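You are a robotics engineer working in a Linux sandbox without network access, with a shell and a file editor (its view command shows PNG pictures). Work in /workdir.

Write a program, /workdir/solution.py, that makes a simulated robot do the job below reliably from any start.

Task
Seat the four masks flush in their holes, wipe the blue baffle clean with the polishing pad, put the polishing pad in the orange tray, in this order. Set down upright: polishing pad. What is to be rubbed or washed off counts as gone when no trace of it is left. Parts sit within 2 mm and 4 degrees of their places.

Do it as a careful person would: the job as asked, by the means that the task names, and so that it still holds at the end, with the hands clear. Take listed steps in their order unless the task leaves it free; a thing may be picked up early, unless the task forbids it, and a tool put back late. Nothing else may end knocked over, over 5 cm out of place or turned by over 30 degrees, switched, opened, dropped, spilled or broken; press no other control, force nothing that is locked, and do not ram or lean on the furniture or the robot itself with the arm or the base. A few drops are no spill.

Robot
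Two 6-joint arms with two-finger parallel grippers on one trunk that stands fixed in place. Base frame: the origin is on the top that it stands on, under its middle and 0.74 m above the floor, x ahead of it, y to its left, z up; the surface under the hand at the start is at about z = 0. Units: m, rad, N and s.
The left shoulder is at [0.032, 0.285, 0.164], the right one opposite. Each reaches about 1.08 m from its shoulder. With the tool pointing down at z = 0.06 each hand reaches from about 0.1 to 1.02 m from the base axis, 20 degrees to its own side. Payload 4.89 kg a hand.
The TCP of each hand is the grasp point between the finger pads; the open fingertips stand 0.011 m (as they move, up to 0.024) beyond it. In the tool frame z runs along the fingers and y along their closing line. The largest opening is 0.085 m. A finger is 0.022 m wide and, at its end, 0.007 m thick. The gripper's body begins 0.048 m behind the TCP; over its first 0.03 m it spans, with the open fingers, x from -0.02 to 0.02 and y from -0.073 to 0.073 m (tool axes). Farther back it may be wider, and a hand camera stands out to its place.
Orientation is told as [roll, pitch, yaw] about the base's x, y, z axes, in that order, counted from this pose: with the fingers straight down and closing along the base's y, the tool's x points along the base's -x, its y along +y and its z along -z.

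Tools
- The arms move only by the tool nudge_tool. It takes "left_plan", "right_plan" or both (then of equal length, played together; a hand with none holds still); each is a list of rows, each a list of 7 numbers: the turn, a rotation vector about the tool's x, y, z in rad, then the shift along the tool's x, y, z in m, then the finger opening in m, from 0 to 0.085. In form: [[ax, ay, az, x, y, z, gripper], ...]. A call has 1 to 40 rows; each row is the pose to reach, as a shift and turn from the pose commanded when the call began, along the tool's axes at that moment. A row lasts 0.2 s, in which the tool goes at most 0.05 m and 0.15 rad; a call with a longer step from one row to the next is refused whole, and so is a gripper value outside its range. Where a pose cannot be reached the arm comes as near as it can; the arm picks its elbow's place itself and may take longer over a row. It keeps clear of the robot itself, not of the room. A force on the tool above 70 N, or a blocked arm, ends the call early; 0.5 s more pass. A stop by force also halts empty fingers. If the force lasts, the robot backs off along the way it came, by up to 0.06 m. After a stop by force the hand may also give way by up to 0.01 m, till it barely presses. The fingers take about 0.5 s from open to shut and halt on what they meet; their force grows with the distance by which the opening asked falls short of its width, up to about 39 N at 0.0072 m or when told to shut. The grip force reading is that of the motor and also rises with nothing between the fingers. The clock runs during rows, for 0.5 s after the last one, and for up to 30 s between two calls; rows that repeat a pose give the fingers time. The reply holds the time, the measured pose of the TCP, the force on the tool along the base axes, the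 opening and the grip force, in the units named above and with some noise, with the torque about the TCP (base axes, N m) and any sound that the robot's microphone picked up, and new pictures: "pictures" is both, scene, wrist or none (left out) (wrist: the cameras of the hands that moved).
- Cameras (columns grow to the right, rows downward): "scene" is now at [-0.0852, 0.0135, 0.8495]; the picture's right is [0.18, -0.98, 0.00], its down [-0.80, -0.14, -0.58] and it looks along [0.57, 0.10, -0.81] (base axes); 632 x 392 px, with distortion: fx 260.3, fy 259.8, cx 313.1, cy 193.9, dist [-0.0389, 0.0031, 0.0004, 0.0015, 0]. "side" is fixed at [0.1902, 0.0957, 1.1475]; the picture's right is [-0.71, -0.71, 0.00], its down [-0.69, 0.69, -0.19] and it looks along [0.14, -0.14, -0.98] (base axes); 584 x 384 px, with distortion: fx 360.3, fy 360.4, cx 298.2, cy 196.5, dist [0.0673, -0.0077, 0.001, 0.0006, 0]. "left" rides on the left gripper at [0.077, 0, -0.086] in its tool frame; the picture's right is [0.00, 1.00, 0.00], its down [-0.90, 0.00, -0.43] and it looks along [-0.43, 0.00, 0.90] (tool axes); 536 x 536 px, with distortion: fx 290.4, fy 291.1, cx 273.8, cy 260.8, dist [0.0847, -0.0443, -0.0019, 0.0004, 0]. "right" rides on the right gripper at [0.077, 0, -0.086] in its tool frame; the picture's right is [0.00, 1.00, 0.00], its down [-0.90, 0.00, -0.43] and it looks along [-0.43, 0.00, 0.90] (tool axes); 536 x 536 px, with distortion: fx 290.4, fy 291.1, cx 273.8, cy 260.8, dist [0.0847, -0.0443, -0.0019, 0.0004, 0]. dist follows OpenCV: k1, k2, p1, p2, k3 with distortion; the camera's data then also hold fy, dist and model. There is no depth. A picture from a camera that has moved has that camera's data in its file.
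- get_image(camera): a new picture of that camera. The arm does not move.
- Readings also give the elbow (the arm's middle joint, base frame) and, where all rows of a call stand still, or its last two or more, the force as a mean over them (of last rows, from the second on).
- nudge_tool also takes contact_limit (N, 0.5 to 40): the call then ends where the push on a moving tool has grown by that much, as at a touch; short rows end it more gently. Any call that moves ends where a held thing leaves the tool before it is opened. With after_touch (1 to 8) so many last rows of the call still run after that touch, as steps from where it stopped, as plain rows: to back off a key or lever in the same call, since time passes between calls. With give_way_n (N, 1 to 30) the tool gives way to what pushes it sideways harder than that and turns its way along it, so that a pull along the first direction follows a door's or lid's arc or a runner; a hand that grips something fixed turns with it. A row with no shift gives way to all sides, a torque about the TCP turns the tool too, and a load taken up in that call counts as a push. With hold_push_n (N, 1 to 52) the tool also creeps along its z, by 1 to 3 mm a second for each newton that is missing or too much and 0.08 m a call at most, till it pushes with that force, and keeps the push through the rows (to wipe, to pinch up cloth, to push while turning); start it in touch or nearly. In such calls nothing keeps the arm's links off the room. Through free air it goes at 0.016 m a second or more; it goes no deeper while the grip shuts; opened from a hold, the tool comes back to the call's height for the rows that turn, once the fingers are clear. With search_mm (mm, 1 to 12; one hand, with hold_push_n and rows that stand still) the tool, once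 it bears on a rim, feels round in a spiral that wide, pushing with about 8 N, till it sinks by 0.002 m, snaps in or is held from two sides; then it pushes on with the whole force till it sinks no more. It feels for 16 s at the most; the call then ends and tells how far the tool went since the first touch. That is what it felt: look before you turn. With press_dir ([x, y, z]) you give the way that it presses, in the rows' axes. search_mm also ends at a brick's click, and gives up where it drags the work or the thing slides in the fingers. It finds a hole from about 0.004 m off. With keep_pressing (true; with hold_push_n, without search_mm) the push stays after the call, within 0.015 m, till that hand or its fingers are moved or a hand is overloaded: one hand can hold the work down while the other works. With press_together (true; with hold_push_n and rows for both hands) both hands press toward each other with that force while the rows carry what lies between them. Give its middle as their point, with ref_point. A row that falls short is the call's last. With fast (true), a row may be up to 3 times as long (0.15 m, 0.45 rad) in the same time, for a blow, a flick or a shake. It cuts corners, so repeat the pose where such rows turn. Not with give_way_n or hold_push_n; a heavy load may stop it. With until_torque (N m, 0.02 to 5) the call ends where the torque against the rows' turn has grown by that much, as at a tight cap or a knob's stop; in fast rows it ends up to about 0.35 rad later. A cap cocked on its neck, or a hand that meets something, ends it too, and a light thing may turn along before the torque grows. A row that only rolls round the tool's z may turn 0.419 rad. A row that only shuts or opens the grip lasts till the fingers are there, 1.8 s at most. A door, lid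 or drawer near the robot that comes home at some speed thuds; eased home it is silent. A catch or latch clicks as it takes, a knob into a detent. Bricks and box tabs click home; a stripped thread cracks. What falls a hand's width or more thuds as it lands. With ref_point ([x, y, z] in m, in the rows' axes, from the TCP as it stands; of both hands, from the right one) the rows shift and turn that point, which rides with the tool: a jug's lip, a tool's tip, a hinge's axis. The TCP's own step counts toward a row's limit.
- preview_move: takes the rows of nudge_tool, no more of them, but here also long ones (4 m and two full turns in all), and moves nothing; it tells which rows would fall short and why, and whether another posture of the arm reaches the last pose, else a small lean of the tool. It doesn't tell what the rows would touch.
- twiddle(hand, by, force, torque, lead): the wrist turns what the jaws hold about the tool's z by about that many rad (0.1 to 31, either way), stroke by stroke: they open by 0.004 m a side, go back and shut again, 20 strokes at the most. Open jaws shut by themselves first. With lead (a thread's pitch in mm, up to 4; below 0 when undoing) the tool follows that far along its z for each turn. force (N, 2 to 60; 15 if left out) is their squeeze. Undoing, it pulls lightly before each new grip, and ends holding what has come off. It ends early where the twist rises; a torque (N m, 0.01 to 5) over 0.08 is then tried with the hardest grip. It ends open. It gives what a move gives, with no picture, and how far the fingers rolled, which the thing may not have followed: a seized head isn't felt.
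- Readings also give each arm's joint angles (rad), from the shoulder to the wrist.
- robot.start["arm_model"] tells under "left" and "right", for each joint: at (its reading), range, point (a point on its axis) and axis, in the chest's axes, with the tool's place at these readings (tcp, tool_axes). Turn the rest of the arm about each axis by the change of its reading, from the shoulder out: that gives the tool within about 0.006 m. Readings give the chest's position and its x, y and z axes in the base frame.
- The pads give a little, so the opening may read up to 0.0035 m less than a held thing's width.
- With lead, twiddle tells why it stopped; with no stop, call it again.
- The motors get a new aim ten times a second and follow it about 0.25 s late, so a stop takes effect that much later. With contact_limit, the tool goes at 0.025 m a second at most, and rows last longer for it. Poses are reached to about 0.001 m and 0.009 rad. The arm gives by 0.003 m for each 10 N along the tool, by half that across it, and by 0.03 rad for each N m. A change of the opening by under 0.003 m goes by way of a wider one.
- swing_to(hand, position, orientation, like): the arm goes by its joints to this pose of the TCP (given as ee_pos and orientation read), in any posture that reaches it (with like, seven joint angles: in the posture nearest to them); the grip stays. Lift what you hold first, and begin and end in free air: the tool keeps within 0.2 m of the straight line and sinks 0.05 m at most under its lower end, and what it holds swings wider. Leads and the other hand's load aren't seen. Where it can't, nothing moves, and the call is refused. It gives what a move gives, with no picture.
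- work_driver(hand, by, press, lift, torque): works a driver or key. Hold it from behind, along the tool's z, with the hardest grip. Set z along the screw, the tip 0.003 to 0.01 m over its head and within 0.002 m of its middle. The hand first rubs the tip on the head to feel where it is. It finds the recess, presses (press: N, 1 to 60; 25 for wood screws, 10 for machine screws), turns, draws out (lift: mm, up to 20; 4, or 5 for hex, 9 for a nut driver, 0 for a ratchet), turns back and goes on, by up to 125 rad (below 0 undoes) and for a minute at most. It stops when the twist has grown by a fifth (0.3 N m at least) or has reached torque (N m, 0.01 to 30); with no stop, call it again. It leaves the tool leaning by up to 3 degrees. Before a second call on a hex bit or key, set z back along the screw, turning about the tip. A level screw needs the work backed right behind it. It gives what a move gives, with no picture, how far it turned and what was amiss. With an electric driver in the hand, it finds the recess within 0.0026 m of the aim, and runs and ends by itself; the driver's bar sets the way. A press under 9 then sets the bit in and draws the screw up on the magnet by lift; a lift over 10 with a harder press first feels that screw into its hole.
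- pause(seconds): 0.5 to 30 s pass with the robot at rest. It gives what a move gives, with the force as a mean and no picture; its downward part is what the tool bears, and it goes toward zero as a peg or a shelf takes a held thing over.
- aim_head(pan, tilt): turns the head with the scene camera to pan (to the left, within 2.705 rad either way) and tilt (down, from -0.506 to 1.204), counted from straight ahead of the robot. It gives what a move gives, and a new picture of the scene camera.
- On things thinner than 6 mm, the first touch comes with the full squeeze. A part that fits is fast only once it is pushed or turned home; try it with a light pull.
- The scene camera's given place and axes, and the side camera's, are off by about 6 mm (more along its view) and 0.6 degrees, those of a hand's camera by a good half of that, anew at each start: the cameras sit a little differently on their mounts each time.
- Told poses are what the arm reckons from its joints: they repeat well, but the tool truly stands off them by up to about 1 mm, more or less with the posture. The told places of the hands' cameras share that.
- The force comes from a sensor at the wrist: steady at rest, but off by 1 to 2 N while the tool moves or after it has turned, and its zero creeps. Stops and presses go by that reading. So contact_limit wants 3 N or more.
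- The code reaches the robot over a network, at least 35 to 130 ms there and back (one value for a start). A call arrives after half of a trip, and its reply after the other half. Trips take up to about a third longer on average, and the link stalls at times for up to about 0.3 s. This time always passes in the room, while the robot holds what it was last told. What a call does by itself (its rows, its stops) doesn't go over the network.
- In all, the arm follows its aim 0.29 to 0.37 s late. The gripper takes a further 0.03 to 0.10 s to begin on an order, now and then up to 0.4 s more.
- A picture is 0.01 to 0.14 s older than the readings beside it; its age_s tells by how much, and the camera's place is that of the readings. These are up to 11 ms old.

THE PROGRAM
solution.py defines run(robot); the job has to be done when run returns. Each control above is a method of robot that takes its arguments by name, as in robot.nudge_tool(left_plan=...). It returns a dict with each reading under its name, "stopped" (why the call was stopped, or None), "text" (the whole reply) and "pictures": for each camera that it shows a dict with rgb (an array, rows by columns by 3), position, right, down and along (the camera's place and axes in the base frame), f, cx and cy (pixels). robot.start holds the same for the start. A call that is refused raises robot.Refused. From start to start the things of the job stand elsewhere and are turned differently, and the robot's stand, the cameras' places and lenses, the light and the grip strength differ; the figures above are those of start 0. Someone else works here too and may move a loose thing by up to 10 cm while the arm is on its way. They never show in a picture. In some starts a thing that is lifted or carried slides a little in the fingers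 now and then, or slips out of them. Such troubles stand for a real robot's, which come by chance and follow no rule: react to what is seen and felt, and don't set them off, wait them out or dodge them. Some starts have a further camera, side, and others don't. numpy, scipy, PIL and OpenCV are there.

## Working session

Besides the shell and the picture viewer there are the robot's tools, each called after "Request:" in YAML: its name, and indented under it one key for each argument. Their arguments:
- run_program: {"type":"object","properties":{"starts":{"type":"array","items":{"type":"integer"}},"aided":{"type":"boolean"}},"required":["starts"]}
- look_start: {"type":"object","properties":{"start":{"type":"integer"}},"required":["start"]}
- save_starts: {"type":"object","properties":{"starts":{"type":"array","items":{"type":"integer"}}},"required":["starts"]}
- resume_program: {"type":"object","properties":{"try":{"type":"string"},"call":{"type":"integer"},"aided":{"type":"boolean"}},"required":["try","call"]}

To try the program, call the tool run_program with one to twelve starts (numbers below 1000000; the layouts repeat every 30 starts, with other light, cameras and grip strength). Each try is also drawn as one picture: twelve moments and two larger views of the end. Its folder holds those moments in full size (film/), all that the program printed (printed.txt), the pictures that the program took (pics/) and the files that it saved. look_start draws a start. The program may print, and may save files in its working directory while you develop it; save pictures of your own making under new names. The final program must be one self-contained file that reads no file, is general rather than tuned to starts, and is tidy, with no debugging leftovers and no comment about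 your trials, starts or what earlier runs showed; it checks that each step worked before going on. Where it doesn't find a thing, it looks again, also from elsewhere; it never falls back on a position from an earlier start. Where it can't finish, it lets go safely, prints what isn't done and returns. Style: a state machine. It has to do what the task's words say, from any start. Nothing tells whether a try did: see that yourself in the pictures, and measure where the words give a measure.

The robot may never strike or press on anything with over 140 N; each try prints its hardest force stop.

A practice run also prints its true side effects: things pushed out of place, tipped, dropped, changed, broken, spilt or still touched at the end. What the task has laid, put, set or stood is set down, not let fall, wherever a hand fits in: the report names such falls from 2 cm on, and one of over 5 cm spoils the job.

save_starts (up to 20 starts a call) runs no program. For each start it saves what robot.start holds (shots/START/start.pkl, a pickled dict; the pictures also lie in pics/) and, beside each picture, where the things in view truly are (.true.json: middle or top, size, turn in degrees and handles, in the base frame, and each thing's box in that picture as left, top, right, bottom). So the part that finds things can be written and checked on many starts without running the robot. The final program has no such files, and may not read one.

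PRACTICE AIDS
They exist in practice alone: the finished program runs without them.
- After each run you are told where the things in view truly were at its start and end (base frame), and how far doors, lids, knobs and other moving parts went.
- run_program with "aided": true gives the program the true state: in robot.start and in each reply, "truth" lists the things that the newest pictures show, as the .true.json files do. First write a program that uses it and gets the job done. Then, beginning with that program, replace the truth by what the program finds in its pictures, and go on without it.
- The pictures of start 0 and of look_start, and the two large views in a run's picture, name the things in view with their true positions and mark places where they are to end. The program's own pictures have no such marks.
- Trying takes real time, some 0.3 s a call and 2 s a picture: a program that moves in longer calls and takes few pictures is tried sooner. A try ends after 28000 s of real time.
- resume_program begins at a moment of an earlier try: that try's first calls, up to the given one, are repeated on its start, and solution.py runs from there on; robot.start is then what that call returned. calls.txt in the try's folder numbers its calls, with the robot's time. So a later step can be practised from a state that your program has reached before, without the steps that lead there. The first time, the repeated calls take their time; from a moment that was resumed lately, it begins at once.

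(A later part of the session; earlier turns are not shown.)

View /workdir/v/a.png

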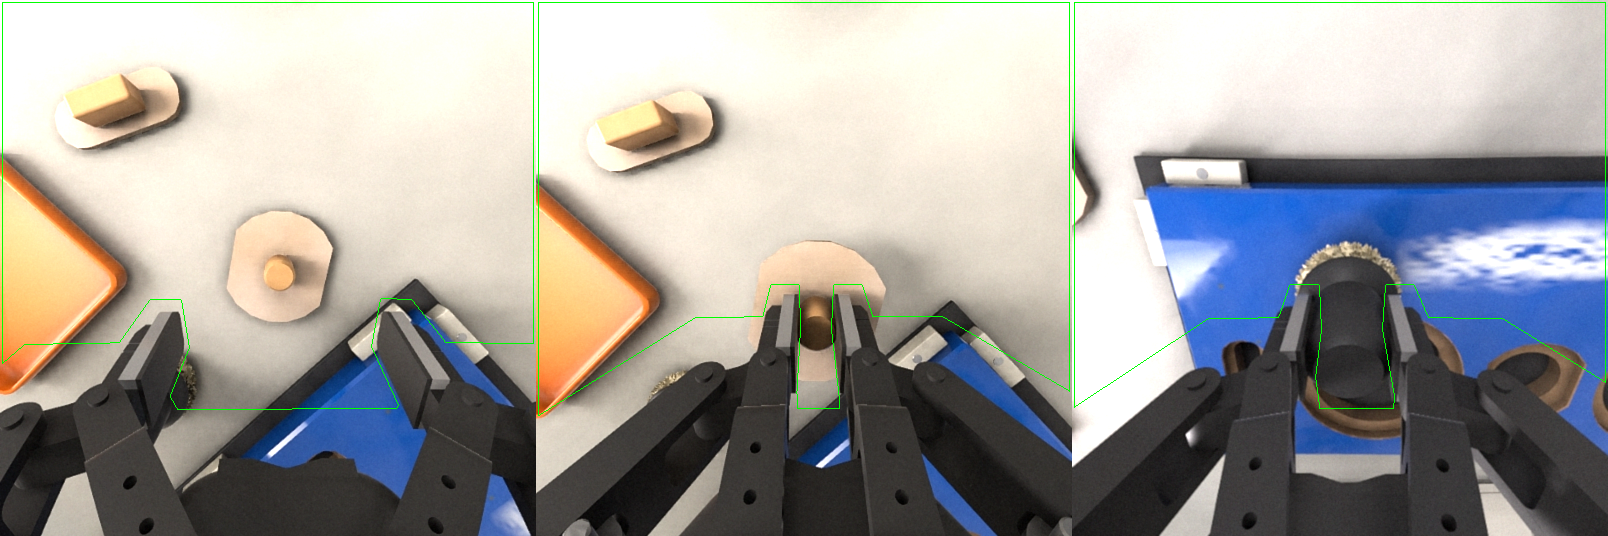

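```bash
cd /workdir && ls && wc -l src/*.py && cat mk.sh && cat src/a_parts.py src/b_vision.py
```

```text
all.txt
cal0.py
core.py
devlib.py
e1.py
e2.py
e3.py
e4.py
fix0.npy
kin.py
m1.py
m2.py
mk.sh
mont.py
pics
runs
shots
solution.py
src
start0
t1.py
tl.py
truth.py
v
vis0.py
  162 src/a_parts.py
  297 src/b_vision.py
  297 src/c_arm.py
  633 src/d_job.py
   74 src/z_debug.py
 1463 total
#!/bin/bash
cd /workdir
cat src/a_parts.py src/b_vision.py src/c_arm.py src/d_job.py > core.py
if [ "$1" = final ]; then cp core.py solution.py; else cat core.py src/z_debug.py $1 > solution.py; fi
python3 -c "import solution"
"""Seat four masks in the baffle, wipe the baffle with the pad, put the pad in the tray.

Everything is found with the hand cameras, whose mounts are first calibrated on the
rims of the baffle's holes. The job is run by the state machine in class Job.

A hand pose is [x, y, z, yaw, lean]: the grip point near the fingertips, the turn about
the vertical, and the lean about the fingers' closing line. A thing's pose is
[x, y, z, yaw, tilt about x, tilt about y], taken at the middle of its plate's top face.
"""
import itertools
from collections import Counter
from dataclasses import dataclass
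from enum import Enum, auto
from functools import cached_property

import cv2
import numpy as np
from scipy import ndimage
from scipy.optimize import least_squares
from scipy.spatial.distance import cdist
from scipy.spatial.transform import Rotation

UP = np.array([0.0, 0.0, 1.0])

# The robot (m, rad).
UPPER_ARM, FOREARM, WRIST_SIDE, WRIST_LINK, WRIST_TO_TCP = 0.425, 0.392, 0.134, 0.1, 0.242
WIDE_OPEN = 0.085
GRIP_AHEAD = 0.012                         # from the TCP to the grip point
TIP_AHEAD = 0.012                          # from the grip point to the nearly shut tips
FINGER_HALF = 0.011
CAMERA_AT = np.array([0.077, 0.0, -0.086])
GAZE = 0.15                                # lean at which the free part of the view is plumb
OWN_BODY_GAP = 0.036                       # the arm refuses to come nearer to itself

# The bench that the arms have to stay within (m).
BENCH_AHEAD, BENCH_ASIDE = 0.70, 0.62
TALL = 0.28                                # what may stand behind the baffle
SAFE_HEIGHT = 0.33

# Forces (N).
TOUCH, SEAT_PUSH, WIPE_PUSH = 5.0, 12.0, 8.0
GIVE = 0.0003                              # m that the arm gives for each N


class Trouble(Exception):
    """A step did not go as it should."""


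# ---------------------------------------------------------------- shapes

def arc(radius, start, end, corners):
    angles = np.linspace(start, end, corners)
    return radius * np.c_[np.cos(angles), np.sin(angles)]


def doubled(half):
    return np.vstack([half, -half])


def circle(radius):
    return arc(radius, 0, 2 * np.pi, 49)[:-1]


def rectangle(half_x, half_y):
    return doubled(np.array([[half_x, -half_y], [half_x, half_y]]))


def turned(points, yaw):
    c, s = np.cos(yaw), np.sin(yaw)
    return np.asarray(points) @ np.array([[c, s], [-s, c]])


def wrapped(angle, period):
    return (angle + period / 2) % period - period / 2 if period else 0.0


def apart(a, b):
    return float(np.hypot(a[0] - b[0], a[1] - b[1]))


def at_height(points, z):
    return np.c_[points, np.full(len(points), z)]


def sampled(outline, count):
    """Evenly spaced points on a polygon, and its outward normals there."""
    sides = np.roll(outline, -1, axis=0) - outline
    lengths = np.linalg.norm(sides, axis=1)
    ends = np.cumsum(lengths)
    along = (np.arange(count) + 0.5) * ends[-1] / count
    side = np.searchsorted(ends, along)
    way = sides[side] / lengths[side, None]
    points = outline[side] + way * (along - ends[side] + lengths[side])[:, None]
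    return at_height(points, 0.0), at_height(np.c_[way[:, 1], -way[:, 0]], 0.0)


def thing_axes(pose):
    tilt = cv2.Rodrigues(np.array([pose[4], pose[5], 0.0]))[0]
    return tilt @ cv2.Rodrigues(pose[3] * UP)[0]


def placed(points, pose):
    return points @ thing_axes(pose).T + pose[:3]


@dataclass(eq=False)
class Shape:
    """A flat plate with a knob on it; period is the turn after which it looks the same."""
    name: str
    colour: str
    outline: np.ndarray
    thickness: float
    period: float
    knob: np.ndarray = None
    knob_height: float = 0.0

    @property
    def radius(self):
        return np.linalg.norm(self.outline, axis=1).max()

    @property
    def has_bar(self):
        return len(self.knob) == 4


WOOFER = Shape("woofer mask", "wood", circle(0.058), 0.005, 0.0, circle(0.009), 0.024)
TWEETER = Shape("tweeter mask", "wood", doubled(arc(0.0361, -1.011, 1.011, 7)), 0.005, np.pi,
                circle(0.009), 0.024)
PORT = Shape("port mask", "wood", doubled(arc(0.0136, -np.pi / 2, np.pi / 2, 7) + [0.0225, 0]),
             0.005, np.pi, rectangle(0.015, 0.006), 0.022)
PAD = Shape("polishing pad", "black", circle(0.025), 0.013, 0.0, circle(0.016), 0.043)
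TRAY = Shape("orange tray", "orange", rectangle(0.055, 0.055), 0.018, np.pi / 2)
MASKS = (WOOFER, WOOFER, TWEETER, PORT)    # in the leaflet's order
BAFFLE_SIZE = np.array([0.215, 0.42])
BAFFLE_TOP = 0.023                         # nominal; measured before it is relied on
TRAY_FLOOR = 0.004


@dataclass(eq=False)
class Thing:
    shape: Shape
    pose: np.ndarray
    score: float = 1.0

    @property
    def tilt(self):
        return float(np.hypot(*self.pose[4:]))

    def blocks(self):
        """Rounded upright boxes round it: x, y, yaw, half x, half y, rounding, top."""
        x, y, z, yaw = self.pose[:4]
        parts = [(self.shape.outline, z + self.shape.radius * np.sin(self.tilt))]
        if self.shape.knob is not None:
            parts.append((self.shape.knob, z + self.shape.knob_height + 0.004))
        found = []
        for outline, top in parts:
            half = outline.max(axis=0)
            rounding = 0.0 if len(outline) == 4 else half.min()
            found.append([x, y, yaw, *(half - rounding), rounding, top])
        return found


# ---------------------------------------------------------------- seeing

class Grid:
    """A level sheet of sample points; rows run along its own x, columns along its own y."""

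    def __init__(self, middle, half, z, step, yaw=0.0):
        self.step, self.z = step, z
        ticks = [np.arange(-h, h + step / 2, step) for h in np.broadcast_to(half, 2)]
        self.local = np.stack(np.meshgrid(*ticks, indexing="ij"), axis=-1)
        self.xy = turned(self.local, yaw) + np.asarray(middle)[:2]
        self.points = np.dstack([self.xy, np.full(self.xy.shape[:2], z)])

    def covered_by(self, thing, margin):
        local = turned(self.xy - thing.pose[:2], -thing.pose[3])
        points, normals = sampled(thing.shape.outline, 32)
        return (local @ normals[:, :2].T - (points * normals).sum(axis=1)).max(axis=2) < margin


class Camera:
    """What has been learnt of a hand camera: its mount's error and the bench's colour in it."""

    def __init__(self):
        self.mount = np.zeros(6)
        self.white = None

    def balanced(self, rgb):
        rgb = rgb.astype(np.float32) + 1
        if self.white is None:
            pixels = cv2.GaussianBlur(rgb, (0, 0), 2)[:len(rgb) * 5 // 9].reshape(-1, 3)
            light = pixels[pixels.min(axis=1) >= np.percentile(pixels.min(axis=1), 45)]
            level = light.mean(axis=1, keepdims=True)
            self.white = np.median(light / level, axis=0) * np.median(level)
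        return rgb / self.white


class View:
    """One picture of a hand camera, with its geometry and its colours."""

    def __init__(self, picture, camera, blinds):
        self.camera = camera
        self.rgb = camera.balanced(picture["rgb"])
        self.told_origin = np.array(picture["position"], float)
        self.told_axes = Rotation.from_matrix(
            np.c_[picture["right"], picture["down"], picture["along"]]).as_matrix()
        self.focal = np.array([picture["f"], picture.get("fy", picture["f"])])
        self.centre = np.array([picture["cx"], picture["cy"]])
        self.dist = picture.get("dist", np.zeros(5))
        self.free = np.zeros(self.rgb.shape[:2], np.uint8)
        self.free[2:-2, 2:-2] = 1
        for points in blinds:
            self.hide(points)

    @property
    def origin(self):
        return self.told_origin + self.told_axes @ self.camera.mount[:3]

    def project(self, points):
        axes = self.told_axes @ cv2.Rodrigues(self.camera.mount[3:])[0]
        local = (points - self.origin) @ axes
        depth = np.maximum(local[..., 2], 1e-3)
        x, y = local[..., 0] / depth, local[..., 1] / depth
        k1, k2, p1, p2, k3 = self.dist
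        inside = x * x + y * y < 2.0
        r2 = np.minimum(x * x + y * y, 2.0)
        gain = 1 + r2 * (k1 + r2 * (k2 + r2 * k3))
        u = x * gain + inside * (2 * p1 * x * y + p2 * (r2 + 2 * x * x))
        v = y * gain + inside * (2 * p2 * x * y + p1 * (r2 + 2 * y * y))
        return np.stack([u, v], axis=-1) * self.focal + self.centre

    def hide(self, points):
        """Marks what lies behind a convex body as not seen."""
        hull = cv2.convexHull(np.clip(self.project(points), -9000, 9000).astype(np.int32))
        cv2.fillConvexPoly(self.free, hull, 0)

    @staticmethod
    def pick(image, pixels):
        pixels = np.clip(pixels, -9000, 9000).astype(np.float32)
        return cv2.remap(image.astype(np.float32), pixels[..., 0], pixels[..., 1], cv2.INTER_LINEAR)

    def sees(self, points):
        return self.pick(self.free, self.project(points)[None])[0] > 0.99

    def flatten(self, image, grid):
        """The image as it lies on the grid, and where the grid is seen."""
        pixels = self.project(grid.points)
        return self.pick(image, pixels), self.pick(self.free, pixels) > 0.99

    @cached_property
    def tones(self):
        """Redness, yellowness and brightness, all against the bench."""
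        soft = cv2.GaussianBlur(self.rgb, (0, 0), 1.0)
        red, green, blue = np.moveaxis(np.log(soft), 2, 0)
        return red - green, green - blue, soft.max(axis=2)

    def likeness(self, colour):
        red, yellow, bright = self.tones
        if colour == "wood":
            wood = (red > 0.055) & (red < 0.36) & (yellow > 0.02) & (yellow < 0.5) & (bright > 0.3)
            dull = (red + yellow > 0.3) & (yellow < 0.25) & (bright < 0.75)
            return wood * (1 - 0.5 * dull)
        if colour == "knob":
            return (red > 0.17) & (red < 0.38) & (yellow > 0.21) & (yellow < 0.55)
        if colour == "black":
            return (bright < 0.45) & (np.abs(red + yellow) < 0.45)
        if colour == "orange":
            return (red > 0.36) & (yellow > 0.3)
        if colour == "blue":
            return (red < -0.05) & (yellow < -0.25)
        return (red + yellow > 0.15) | (bright < 0.45) & (yellow > -0.25)     # an open hole

    @cached_property
    def signals(self):
        """For each kind of edge an image that steps up, going outward, and the least step."""
        red, _, blue = np.moveaxis(self.rgb, 2, 0)
        return {"rim": (blue - red, 0.04), "wood": (self.rgb, 0.025),
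                "knob": (-self.tones[0] - self.tones[1], 0.025),
                "black": (np.minimum(self.rgb.max(axis=2), 0.7), 0.04)}

    def edges(self, kind, points, normals, reach):
        """The innermost clear edge within reach (px) of each point: seen, found, pixel, normal."""
        image, least = self.signals[kind]
        pixels = self.project(points)
        along = self.project(points + 1e-4 * np.cross(UP, normals)) - pixels
        across = np.c_[-along[:, 1], along[:, 0]] / (np.linalg.norm(along, axis=1)[:, None] + 1e-12)
        offsets = np.arange(-reach - 2, reach + 2.01, 0.25)
        scan = pixels[:, None] + offsets[None, :, None] * across[:, None]
        aside = np.c_[across[:, 1], -across[:, 0]][:, None]
        profile = np.atleast_3d(sum(self.pick(image, scan + k * aside) for k in (-1, 0, 1)) / 3)
        slope = 4 * ndimage.gaussian_filter1d(profile, 3, axis=1, order=1)
        slope = np.linalg.norm(slope, axis=2) if slope.shape[2] > 1 else slope[..., 0]
        free = ndimage.minimum_filter1d(self.pick(self.free, scan), 13, axis=1) > 0.99
        peak = (slope >= np.roll(slope, 1, axis=1)) & (slope > np.roll(slope, -1, axis=1)) & free
        peak &= np.abs(offsets) <= reach
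        peak &= slope > np.maximum(least, 0.45 * (slope * peak).max(axis=1, keepdims=True))
        first, rows = peak.argmax(axis=1), np.arange(len(points))
        before, at, after = (slope[rows, first + k] for k in (-1, 0, 1))
        fine = np.clip(0.5 * (before - after) / (before - 2 * at + after - 1e-9), -1, 1)
        seen = free[:, len(offsets) // 2]
        where = pixels + (offsets[first] + 0.25 * fine)[:, None] * across
        return seen, seen & peak.any(axis=1), where, across


def match(grid, like, seen, shape, yaws=None, least_seen=0.6, count=1):
    """The best places for a shape: its colour inside the outline, and none round it."""
    if yaws is None:
        yaws = np.arange(0, shape.period, np.pi / 20) if shape.period else [0.0]
    reach = int((shape.radius + 0.012) / grid.step)
    seen = seen.astype(np.float32)
    best, best_yaw = np.full(like.shape, -1.0), np.zeros(like.shape)
    for yaw in yaws:
        inside = np.zeros((2 * reach + 1,) * 2, np.uint8)
        corners = (turned(shape.outline, yaw)[:, ::-1] / grid.step + reach) * 16
        cv2.fillConvexPoly(inside, corners.round().astype(np.int32), 1, shift=4)
        away = ndimage.distance_transform_edt(inside == 0) * grid.step
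        score, enough = 0.0, True
        for sign, part in ((1, inside), (-1, (away > 0.0015) & (away < 0.009))):
            kernel = (part / part.sum()).astype(np.float32)
            share = cv2.filter2D(seen, -1, kernel, borderType=cv2.BORDER_CONSTANT)
            total = cv2.filter2D(like * seen, -1, kernel, borderType=cv2.BORDER_CONSTANT)
            score = score + sign * total / np.maximum(share, 1e-3)
            enough = enough & (share > least_seen)
        better = enough & (score > best)
        best[better], best_yaw[better] = score[better], yaw
    found = []
    for _ in range(count):
        at = np.unravel_index(cv2.GaussianBlur(best, (0, 0), 0.7).argmax(), best.shape)
        found.append(Thing(shape, np.r_[grid.points[at], best_yaw[at], 0, 0], best[at]))
        best[np.linalg.norm(grid.xy - grid.xy[at], axis=2) < 1.5 * shape.radius] = -1
    return found


def contours(shape, pose, eye):
    """The edges of a thing as seen from eye: kind, points, normals and weights, in its axes."""
    eye = (eye - pose[:3]) @ thing_axes(pose)
    rim, rim_normals = sampled(shape.outline, 96)
    wall = ((eye - rim) * rim_normals).sum(axis=1) / eye[2] * shape.thickness
    knob, knob_normals = sampled(shape.knob, 40)
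    if shape is PAD:
        return [("black", rim, rim_normals, np.ones(len(rim))),
                ("black", knob + shape.knob_height * UP, knob_normals, np.ones(len(knob)))]
    knob[((eye - knob) * knob_normals).sum(axis=1) < 0, 2] = shape.knob_height - 0.001
    return [("wood", rim, rim_normals, np.where(wall > 0.0005, 0.4, 1.0)),
            ("knob", knob, knob_normals, np.full(len(knob), 0.6))]


def refine(thing, views, slack, reaches=(6, 4, 2.5)):
    """Fits a thing to its edges; slack is how far each of its six numbers is expected to be off.

    The score becomes the share of the plate's visible outline that lies on an edge.
    """
    pose, score = thing.pose.copy(), 0.0
    for reach in reaches:
        marks, visible = [], 0
        for view in views:
            for part, (kind, points, normals, weights) in enumerate(
                    contours(thing.shape, pose, view.origin)):
                seen, found, where, across = view.edges(
                    kind, placed(points, pose), normals @ thing_axes(pose).T, reach)
                marks.append((view, points[found], where[found], across[found] * weights[found, None]))
                visible += seen.sum() * (part == 0)

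        def misses(trial):
            return [((view.project(placed(points, trial)) - where) * across).sum(axis=1)
                    for view, points, where, across in marks]

        def residuals(trial):
            miss = np.concatenate(misses(trial))
            scale = reach / 5
            return np.r_[scale * np.sign(miss) * np.sqrt(np.log1p((miss / scale) ** 2)),
                         (trial - thing.pose) / slack]

        pose = least_squares(residuals, pose, x_scale=[1e-3] * 3 + [0.02] * 3, max_nfev=25).x
        score = (np.abs(np.concatenate(misses(pose)[::2])) < 1.0).sum() / max(visible, 20)
    return Thing(thing.shape, pose, score)


def has_knob(view, thing):
    """Whether the knob's colour shows where the top of the knob should be."""
    top = placed(at_height(0.6 * sampled(thing.shape.knob, 24)[0][:, :2], thing.shape.knob_height),
                 thing.pose)
    colour = "black" if thing.shape is PAD else "knob"
    return view.pick(view.likeness(colour), view.project(top)[None]).mean() > 0.35


def find_baffle(view):
    """The largest blue patch as x, y and yaw, and whether it has the baffle's size."""
    grid = Grid(view.origin, 0.5, BAFFLE_TOP, 0.002)
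    like, seen = view.flatten(view.likeness("blue"), grid)
    labels, count = ndimage.label(ndimage.binary_opening((like > 0.5) & seen))
    if not count:
        return None, False
    patch = labels == np.bincount(labels.ravel())[1:].argmax() + 1
    middle, size, angle = cv2.minAreaRect(grid.xy[patch].astype(np.float32) * 1000)
    yaw = wrapped(np.radians(angle) + np.pi / 2 * (size[0] > size[1]), np.pi)
    whole = np.abs(np.sort(size) / 1000 - BAFFLE_SIZE).max() < 0.03
    return np.r_[np.array(middle) / 1000, yaw], whole


def find_holes(view, baffle):
    """One hole for each mask, in the order of MASKS; None unless all are there."""
    grid = Grid(baffle, 0.26, BAFFLE_TOP, 0.0015)
    like, seen = view.flatten(view.likeness("hole"), grid)
    holes = [hole for shape, count in Counter(MASKS).items()
             for hole in match(grid, like, seen, shape, count=count)]
    return holes if min(hole.score for hole in holes) > 0.6 else None


def calibrate(views, holes):
    """Fits the camera's mount and the holes' places to the rims in several views."""
    camera = views[0].camera
    rims = [sampled(hole.shape.outline, int(1500 * hole.shape.radius)) for hole in holes]
    start = np.r_[np.zeros(6), BAFFLE_TOP, 0.0014, np.ravel([h.pose[[0, 1, 3]] for h in holes])]
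    slack = np.r_[[0.005] * 3, [0.008] * 3, 0.005, 0.0002, [0.02, 0.02, 0.2] * len(holes)]

    def poses(values):
        return [np.array([x, y, values[6], yaw, 0, 0]) for x, y, yaw in values[8:].reshape(-1, 3)]

    def model(values):
        camera.mount = values[:6].copy()
        pairs = list(zip(rims, poses(values)))
        return (np.vstack([placed(p + values[7] * n, pose) for (p, n), pose in pairs]),
                np.vstack([n @ thing_axes(pose).T for (_, n), pose in pairs]))

    def misses(values):
        points = model(values)[0]
        return np.concatenate([((view.project(points) - where) * across).sum(axis=1)[found]
                               for view, (_, found, where, across) in zip(views, marks)])

    values = start.copy()
    for reach in (20, 10, 4, 2):
        points, normals = model(values)
        marks = [view.edges("rim", points, normals, reach) for view in views]
        values = least_squares(lambda v: np.r_[misses(v), (v - start) / slack], values,
                               loss="soft_l1", f_scale=reach / 5, x_scale=slack, max_nfev=30).x
    score = (np.abs(misses(values)) < 0.8).sum() / max(sum(mark[0].sum() for mark in marks), 1)
    return [Thing(hole.shape, pose, score) for hole, pose in zip(holes, poses(values))]


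def find_dirt(views, grid, holes):
    """Where the lacquer is pale from every side; a reflection moves with the camera."""
    pale, looks = np.full(grid.xy.shape[:2], np.inf), 0
    for view in views:
        soft = cv2.GaussianBlur(view.rgb, (0, 0), 0.8)
        flat, seen = view.flatten(soft, grid)
        if seen.any():
            red = flat[..., 0] / np.median(flat[seen][:, 2])
            pale = np.where(seen, np.minimum(pale, red), pale)
            looks = looks + seen
    judged = np.asarray(looks) >= 2
    for hole in holes:
        judged = judged & ~grid.covered_by(hole, 0.005)
    if not judged.any():
        return judged, judged
    lacquer = np.median(pale[judged])
    return ndimage.binary_opening(judged & (pale > lacquer + 0.14), np.ones((2, 2))), judged
```

```bash
cd /workdir && cat src/c_arm.py
```

```text
# ---------------------------------------------------------------- moving

def hand_axes(pose):
    cy, sy, cl, sl = np.cos(pose[3]), np.sin(pose[3]), np.cos(pose[4]), np.sin(pose[4])
    return np.array([[-cy * cl, -sy, -cy * sl], [-sy * cl, cy, -sy * sl], [sl, 0.0, -cl]])


def shifted(pose, shift):
    return np.r_[pose[:3] + np.asarray(shift), pose[3:]]


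def drawn_back(pose, distance):
    return shifted(pose, -distance * hand_axes(pose)[:, 2])


def looking_at(point, distance, yaw=0.0, lean=GAZE):
    """The hand pose from which the camera has the point in the free part of its view."""
    axes = hand_axes([0, 0, 0, yaw, lean])
    camera = np.asarray(point)[:3] - distance * axes @ [-np.sin(GAZE), 0, np.cos(GAZE)]
    return np.r_[camera + axes @ (GRIP_AHEAD * UP - CAMERA_AT), yaw, lean]


def stepped(poses, step, turn=0.11):
    """The poses after the first, with enough between them for steps of that size."""
    path = []
    for a, b in zip(poses, poses[1:]):
        count = max(np.linalg.norm((b - a)[:3]) / step, np.linalg.norm((b - a)[3:]) / turn, 1)
        path.extend(np.linspace(a, b, int(np.ceil(count)) + 1)[1:])


def balls(start, end, radius, count):
    share = np.arange(count)[:, None] / max(count - 1, 1)
    return np.hstack([start + share * np.subtract(end, start), np.full((count, 1), radius)])


def gap_between(some, others):
    return (cdist(some[:, :3], others[:, :3]) - some[:, 3:] - others[:, 3]).min()


HAND_BALLS = np.vstack([balls([0, 0, -0.17], [0, 0, -0.09], 0.04, 5),
                        balls([0.08, 0, -0.098], [0.04, 0, -0.11], 0.02, 3),
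                        balls([-0.04, 0, -0.11], [-0.04, 0, -0.085], 0.02, 2),
                        balls([0, -0.05, -0.06], [0, 0.05, -0.06], 0.02, 6)])


class Link:
    """The robot, and the readings of its last reply."""

    def __init__(self, robot):
        self.robot = robot
        self.readings = robot.start

    def nudge(self, **arguments):
        self.readings = self.robot.nudge_tool(**arguments)
        return self.readings["stopped"]


class Arm:
    """One arm: its moves, its camera and the room that its links take up."""

    def __init__(self, link, name):
        self.link, self.name = link, name
        start = link.robot.start
        self.base = np.add(start["chest position"], start["arm_model"][name]["point"][0])
        self.side = np.sign(self.base[1])
        self.home = np.array([0.42, self.base[1], SAFE_HEIGHT, 0.0, 0.0])
        self.camera = Camera()
        self.opening = WIDE_OPEN
        self.yaw = 0.0
        self.holes = None                  # as this arm measures them
        self.grip = None                   # the held thing and the hand's pose when it was seen

    def reading(self, name):
        return np.array(self.link.readings[f"{self.name}_{name}"], float)

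    @property
    def axes(self):
        return Rotation.from_euler("xyz", self.reading("orientation")).as_matrix() * [-1, 1, -1]

    @property
    def pose(self):
        _, lean, yaw = self.reading("orientation")
        point = self.reading("ee_pos") + GRIP_AHEAD * self.axes[:, 2]
        return np.r_[point, self.yaw + wrapped(yaw - self.yaw, 2 * np.pi), lean]

    def take(self, thing):
        """Notes how the thing now sits in the fingers."""
        self.grip = (thing.shape, (thing.pose[:3] - self.pose[:3]) @ self.axes,
                     self.axes.T @ thing_axes(thing.pose))

    def load(self, pose=None):
        """The held thing, with the hand where it is or at the given pose."""
        shape, offset, turn = self.grip
        axes, pose = (self.axes, self.pose) if pose is None else (hand_axes(pose), pose)
        ahead, _, normal = (axes @ turn).T
        return Thing(shape, np.r_[pose[:3] + axes @ offset, np.arctan2(ahead[1], ahead[0]),
                                  -np.arcsin(normal[1]), np.arcsin(normal[0])])

    def rows(self, path):
        tcp, axes = self.reading("ee_pos"), self.axes
        return [[*Rotation.from_matrix(axes.T @ hand_axes(pose)).as_rotvec().tolist(),
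                 *((drawn_back(pose, GRIP_AHEAD)[:3] - tcp) @ axes).tolist(), float(self.opening)]
                for pose in path]

    def follow(self, path, **options):
        """Plays the poses, one a row. Tells whether a touch that was asked for ended it."""
        path = list(path)
        while path:
            swing = np.linalg.norm(np.array(path[:40])[:, 3:] - self.pose[3:], axis=1)
            count = max(int(np.argmax(np.r_[swing, np.inf] > 2.0)), 1)
            stopped = self.link.nudge(**{f"{self.name}_plan": self.rows(path[:count])}, **options)
            self.yaw, path = path[count - 1][3], path[count:]
            if self.grip and self.reading("width") < 0.006:
                raise Trouble(f"the {self.grip[0].name} has left the fingers")
            if stopped and ("contact_limit" in options or "search_mm" in options):
                return True
            if stopped:
                raise Trouble(f"the {self.name} arm was {stopped}")
        return False

    def move(self, pose, step=0.02, rest=0, **options):
        return self.follow([*stepped([self.pose, pose], step), *[pose] * rest], **options)

    def set_fingers(self, opening):
        self.opening = opening
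        if opening:
            self.grip = None
        self.move(self.pose, rest=3)

    def press(self, path, force, **options):
        """Plays the poses while pushing straight down."""
        self.follow(path, hold_push_n=force, press_dir=(-self.axes[2]).tolist(), **options)

    def can_follow(self, path):
        path = path[np.unique(np.linspace(0, len(path) - 1, 40).round().astype(int))]
        reply = self.link.robot.preview_move(**{f"{self.name}_plan": self.rows(path)})
        return "fall short" not in reply["text"]

    def look(self):
        picture = self.link.robot.get_image(camera=self.name)["pictures"][self.name]
        tcp, axes = self.reading("ee_pos"), self.axes
        return View(picture, self.camera, [tcp + part @ axes.T for part in self.blinds()])

    def blinds(self):
        """Convex bodies round the gripper's parts, in the tool's axes."""
        half = float(self.reading("width")) / 2
        tip = 0.0255 - 0.0125 * (half / 0.0425) ** 2.5
        pad = itertools.product((-0.0125, 0.0125), (half - 0.0005, half + 0.012), (tip - 0.04, tip))
        link = [(x, y, z) for x in (-0.021, 0.021) for y, z in (
            (half, tip - 0.036), (half + 0.032, tip - 0.036), (0.078, -0.07), (0.004, -0.07))]
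        palm = itertools.product((-0.036, 0.036), (-0.04, 0.04), (-0.075, -0.056))
        finger = [np.array(list(pad)), np.array(link)]
        return [*finger, *(part * [1, -1, 1] for part in finger), np.array(list(palm))]

    def hand_balls(self, pose, opening):
        fingers = [balls([0, s * (opening / 2 + 0.002), 0.013], [0, s * (opening / 2 + 0.02), -0.035],
                         0.011, 4) for s in (-1, 1)]
        local = np.vstack([HAND_BALLS, *fingers])
        return np.c_[(local[:, :3] - GRIP_AHEAD * UP) @ hand_axes(pose).T + pose[:3], local[:, 3]]

    def limbs(self, pose):
        """Balls round the shoulder and upper arm, the forearm and the wrist; None out of reach."""
        axes = hand_axes(pose)
        wrist = drawn_back(pose, GRIP_AHEAD + WRIST_TO_TCP)[:3]
        span = apart(wrist, self.base)
        if span < WRIST_SIDE + 0.02:
            return None
        heading = np.arctan2(*(wrist - self.base)[1::-1]) + self.side * np.arcsin(WRIST_SIDE / span)
        ahead = np.array([np.cos(heading), np.sin(heading), 0.0])
        inward = self.side * np.array([ahead[1], -ahead[0], 0.0])
        link = (ahead @ axes[:, 2]) * UP - axes[2, 2] * ahead
        link /= np.linalg.norm(link)
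        knuckle = wrist - WRIST_LINK * link
        cuff = knuckle - WRIST_SIDE * inward
        length = np.linalg.norm(cuff - self.base)
        twisted = abs(pose[3] - heading) > np.pi or link @ axes[:, 0] > 0.96
        if twisted or not 0.125 < length < UPPER_ARM + FOREARM - 0.01:
            return None
        rise = np.arctan2((cuff - self.base)[2], (cuff - self.base) @ ahead) + np.arccos(
            (length ** 2 + UPPER_ARM ** 2 - FOREARM ** 2) / (2 * length * UPPER_ARM))
        elbow = self.base + UPPER_ARM * (np.cos(rise) * ahead + np.sin(rise) * UP)
        body = np.vstack([balls(self.base - 0.14 * UP, self.base, 0.076, 1),
                          balls(self.base - 0.1 * UP, self.base + 0.02 * UP, 0.06, 6),
                          balls(self.base + 0.038 * inward, self.base + 0.158 * inward, 0.06, 7),
                          balls(self.base + 0.138 * inward, elbow + 0.138 * inward, 0.05, 20)])
        forearm = np.vstack([balls(elbow, elbow + 0.14 * inward, 0.065, 3), balls(elbow, cuff, 0.04, 12)])
        return body, forearm, np.vstack([balls(cuff - 0.02 * inward, knuckle, 0.04, 6),
                                         balls(knuckle - 0.01 * link, wrist + 0.01 * link, 0.04, 5),
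                                         balls(wrist - 0.02 * axes[:, 2], wrist + 0.06 * axes[:, 2], 0.04, 4)])


class Bench:
    """What stands where, and the ways of a hand between it."""

    def __init__(self):
        self.baffle = None                 # x, y, yaw
        self.loose = []
        self.seated = []

    def on_baffle(self, point, margin=0.0):
        local = turned(np.asarray(point)[:2] - self.baffle[:2], -self.baffle[2])
        return bool((np.abs(local) < BAFFLE_SIZE / 2 + margin).all())

    def blocks(self, without=None):
        found = [[0, 0, 0, 9, 9, 0, 0]]
        if self.baffle is not None:
            found.append([*self.baffle, *(BAFFLE_SIZE / 2 + 0.013), 0, BAFFLE_TOP])
        for thing in self.loose + self.seated:
            if thing is not without:
                found.extend(thing.blocks())
        return np.array(found, float)

    @staticmethod
    def headroom(discs, blocks, margin):
        """The least height of level discs (x, y, z, radius) over what stands under them."""
        dx, dy = (discs[:, None, k] - blocks[:, k] for k in (0, 1))
        c, s = np.cos(blocks[:, 2]), np.sin(blocks[:, 2])
        away = np.hypot(np.maximum(np.abs(c * dx + s * dy) - blocks[:, 3], 0),
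                        np.maximum(np.abs(c * dy - s * dx) - blocks[:, 4], 0)) - blocks[:, 5]
        return (discs[:, 2:3] - blocks[:, 6])[away < discs[:, 3:] + margin].min()

    def hand_headroom(self, arm, pose, opening, blocks, margin):
        discs = arm.hand_balls(pose, opening)
        discs[:, 2] -= discs[:, 3]
        return self.headroom(discs, blocks, margin)

    def intrusion(self, spheres):
        """How deep balls reach into the wedge behind the baffle, where the leaflet leans."""
        if self.baffle is None:
            return 0.0
        x, y = turned(spheres[:, :2] - self.baffle[:2], -self.baffle[2]).T
        z, radius = spheres[:, 2], spheres[:, 3]
        face = (x - BAFFLE_SIZE[0] / 2 - 0.015) * 0.88 - z * 0.47
        depth = np.minimum.reduce([face, TALL - z, 0.31 - np.abs(y + self.baffle[1])])
        return max((depth + radius).max(), 0.0)

    def room(self, arm, pose):
        """The arm's gap to itself (below 0 where it can't go), and its reach into the wedge."""
        limbs = arm.limbs(pose)
        if limbs is None:
            return -1.0, 1.0
        body, forearm, wrist = limbs
        hand = arm.hand_balls(pose, 0.04)
        moving = np.vstack([hand, wrist, forearm])
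        if (moving[:, 0] + moving[:, 3]).max() > BENCH_AHEAD or (
                np.abs(moving[:, 1]) + moving[:, 3]).max() > BENCH_ASIDE:
            return -1.0, 1.0
        gap = min(gap_between(np.vstack([hand[:len(HAND_BALLS)], wrist]), body),
                  gap_between(hand, forearm))
        return gap, self.intrusion(moving)

    def in_the_open(self, arm, pose, keep_lean):
        """The pose, drawn away from the arm's own base and from what stands behind the baffle."""
        pose = pose.copy()
        span = apart(pose, arm.base)
        pose[:2] = arm.base[:2] + (pose[:2] - arm.base[:2]) * max(0.29 / span, 1)
        if self.baffle is not None:
            pose[0] = min(pose[0], self.baffle[0] + 0.06)
        if not keep_lean:
            pose[2], pose[4] = max(pose[2], 0.12), 0.0
        return pose

    def route(self, arm, start, goal, keep_lean=False):
        """Corners of a way on which the arm has as much room as at its ends, or None."""
        ends = [self.room(arm, pose) for pose in (start, goal)]
        least_gap = min(OWN_BODY_GAP + 0.012, min(gap for gap, _ in ends) - 0.002)
        deepest = max(depth for _, depth in ends) + 0.002
        leave, arrive = (self.in_the_open(arm, pose, keep_lean) for pose in (start, goal))
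        ways = [[], [leave], [arrive], [leave, arrive],
                [np.r_[leave[:3], start[3:]], np.r_[arrive[:3], goal[3:]]],
                [np.r_[leave[:3], start[3:]], leave, arrive, np.r_[arrive[:3], goal[3:]]]]
        options = []
        for rank, between in enumerate(ways):
            corners = [start, *between, goal]
            gaps, depths = np.array([self.room(arm, pose) for pose in stepped(corners, 0.025)]).T
            if gaps.min() >= least_gap and depths.max() <= deepest:
                if not depths.any():
                    return corners
                options.append((depths.sum() + 0.003 * rank, rank, corners))
        return min(options)[2] if options else None

    def path(self, arm, corners):
        """Rows along the corners, raised wherever the hand or its load has to clear something."""
        path = stepped(corners, 0.015 if arm.grip else 0.03)
        blocks = self.blocks()
        for pose in path[:-1]:
            lack = 0.012 - self.hand_headroom(arm, pose, max(arm.opening, 0.03), blocks, 0.02)
            if arm.grip:
                load = arm.load(pose)
                low = load.pose[2] - load.shape.thickness - load.shape.radius * np.sin(load.tilt)
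                disc = np.array([[*load.pose[:2], low, load.shape.radius]])
                lack = max(lack, 0.011 - self.headroom(disc, blocks, 0.02))
            pose[2] += max(lack, 0.0)
        return stepped([corners[0], *path], 0.02 if arm.grip else 0.04, 0.12)
```

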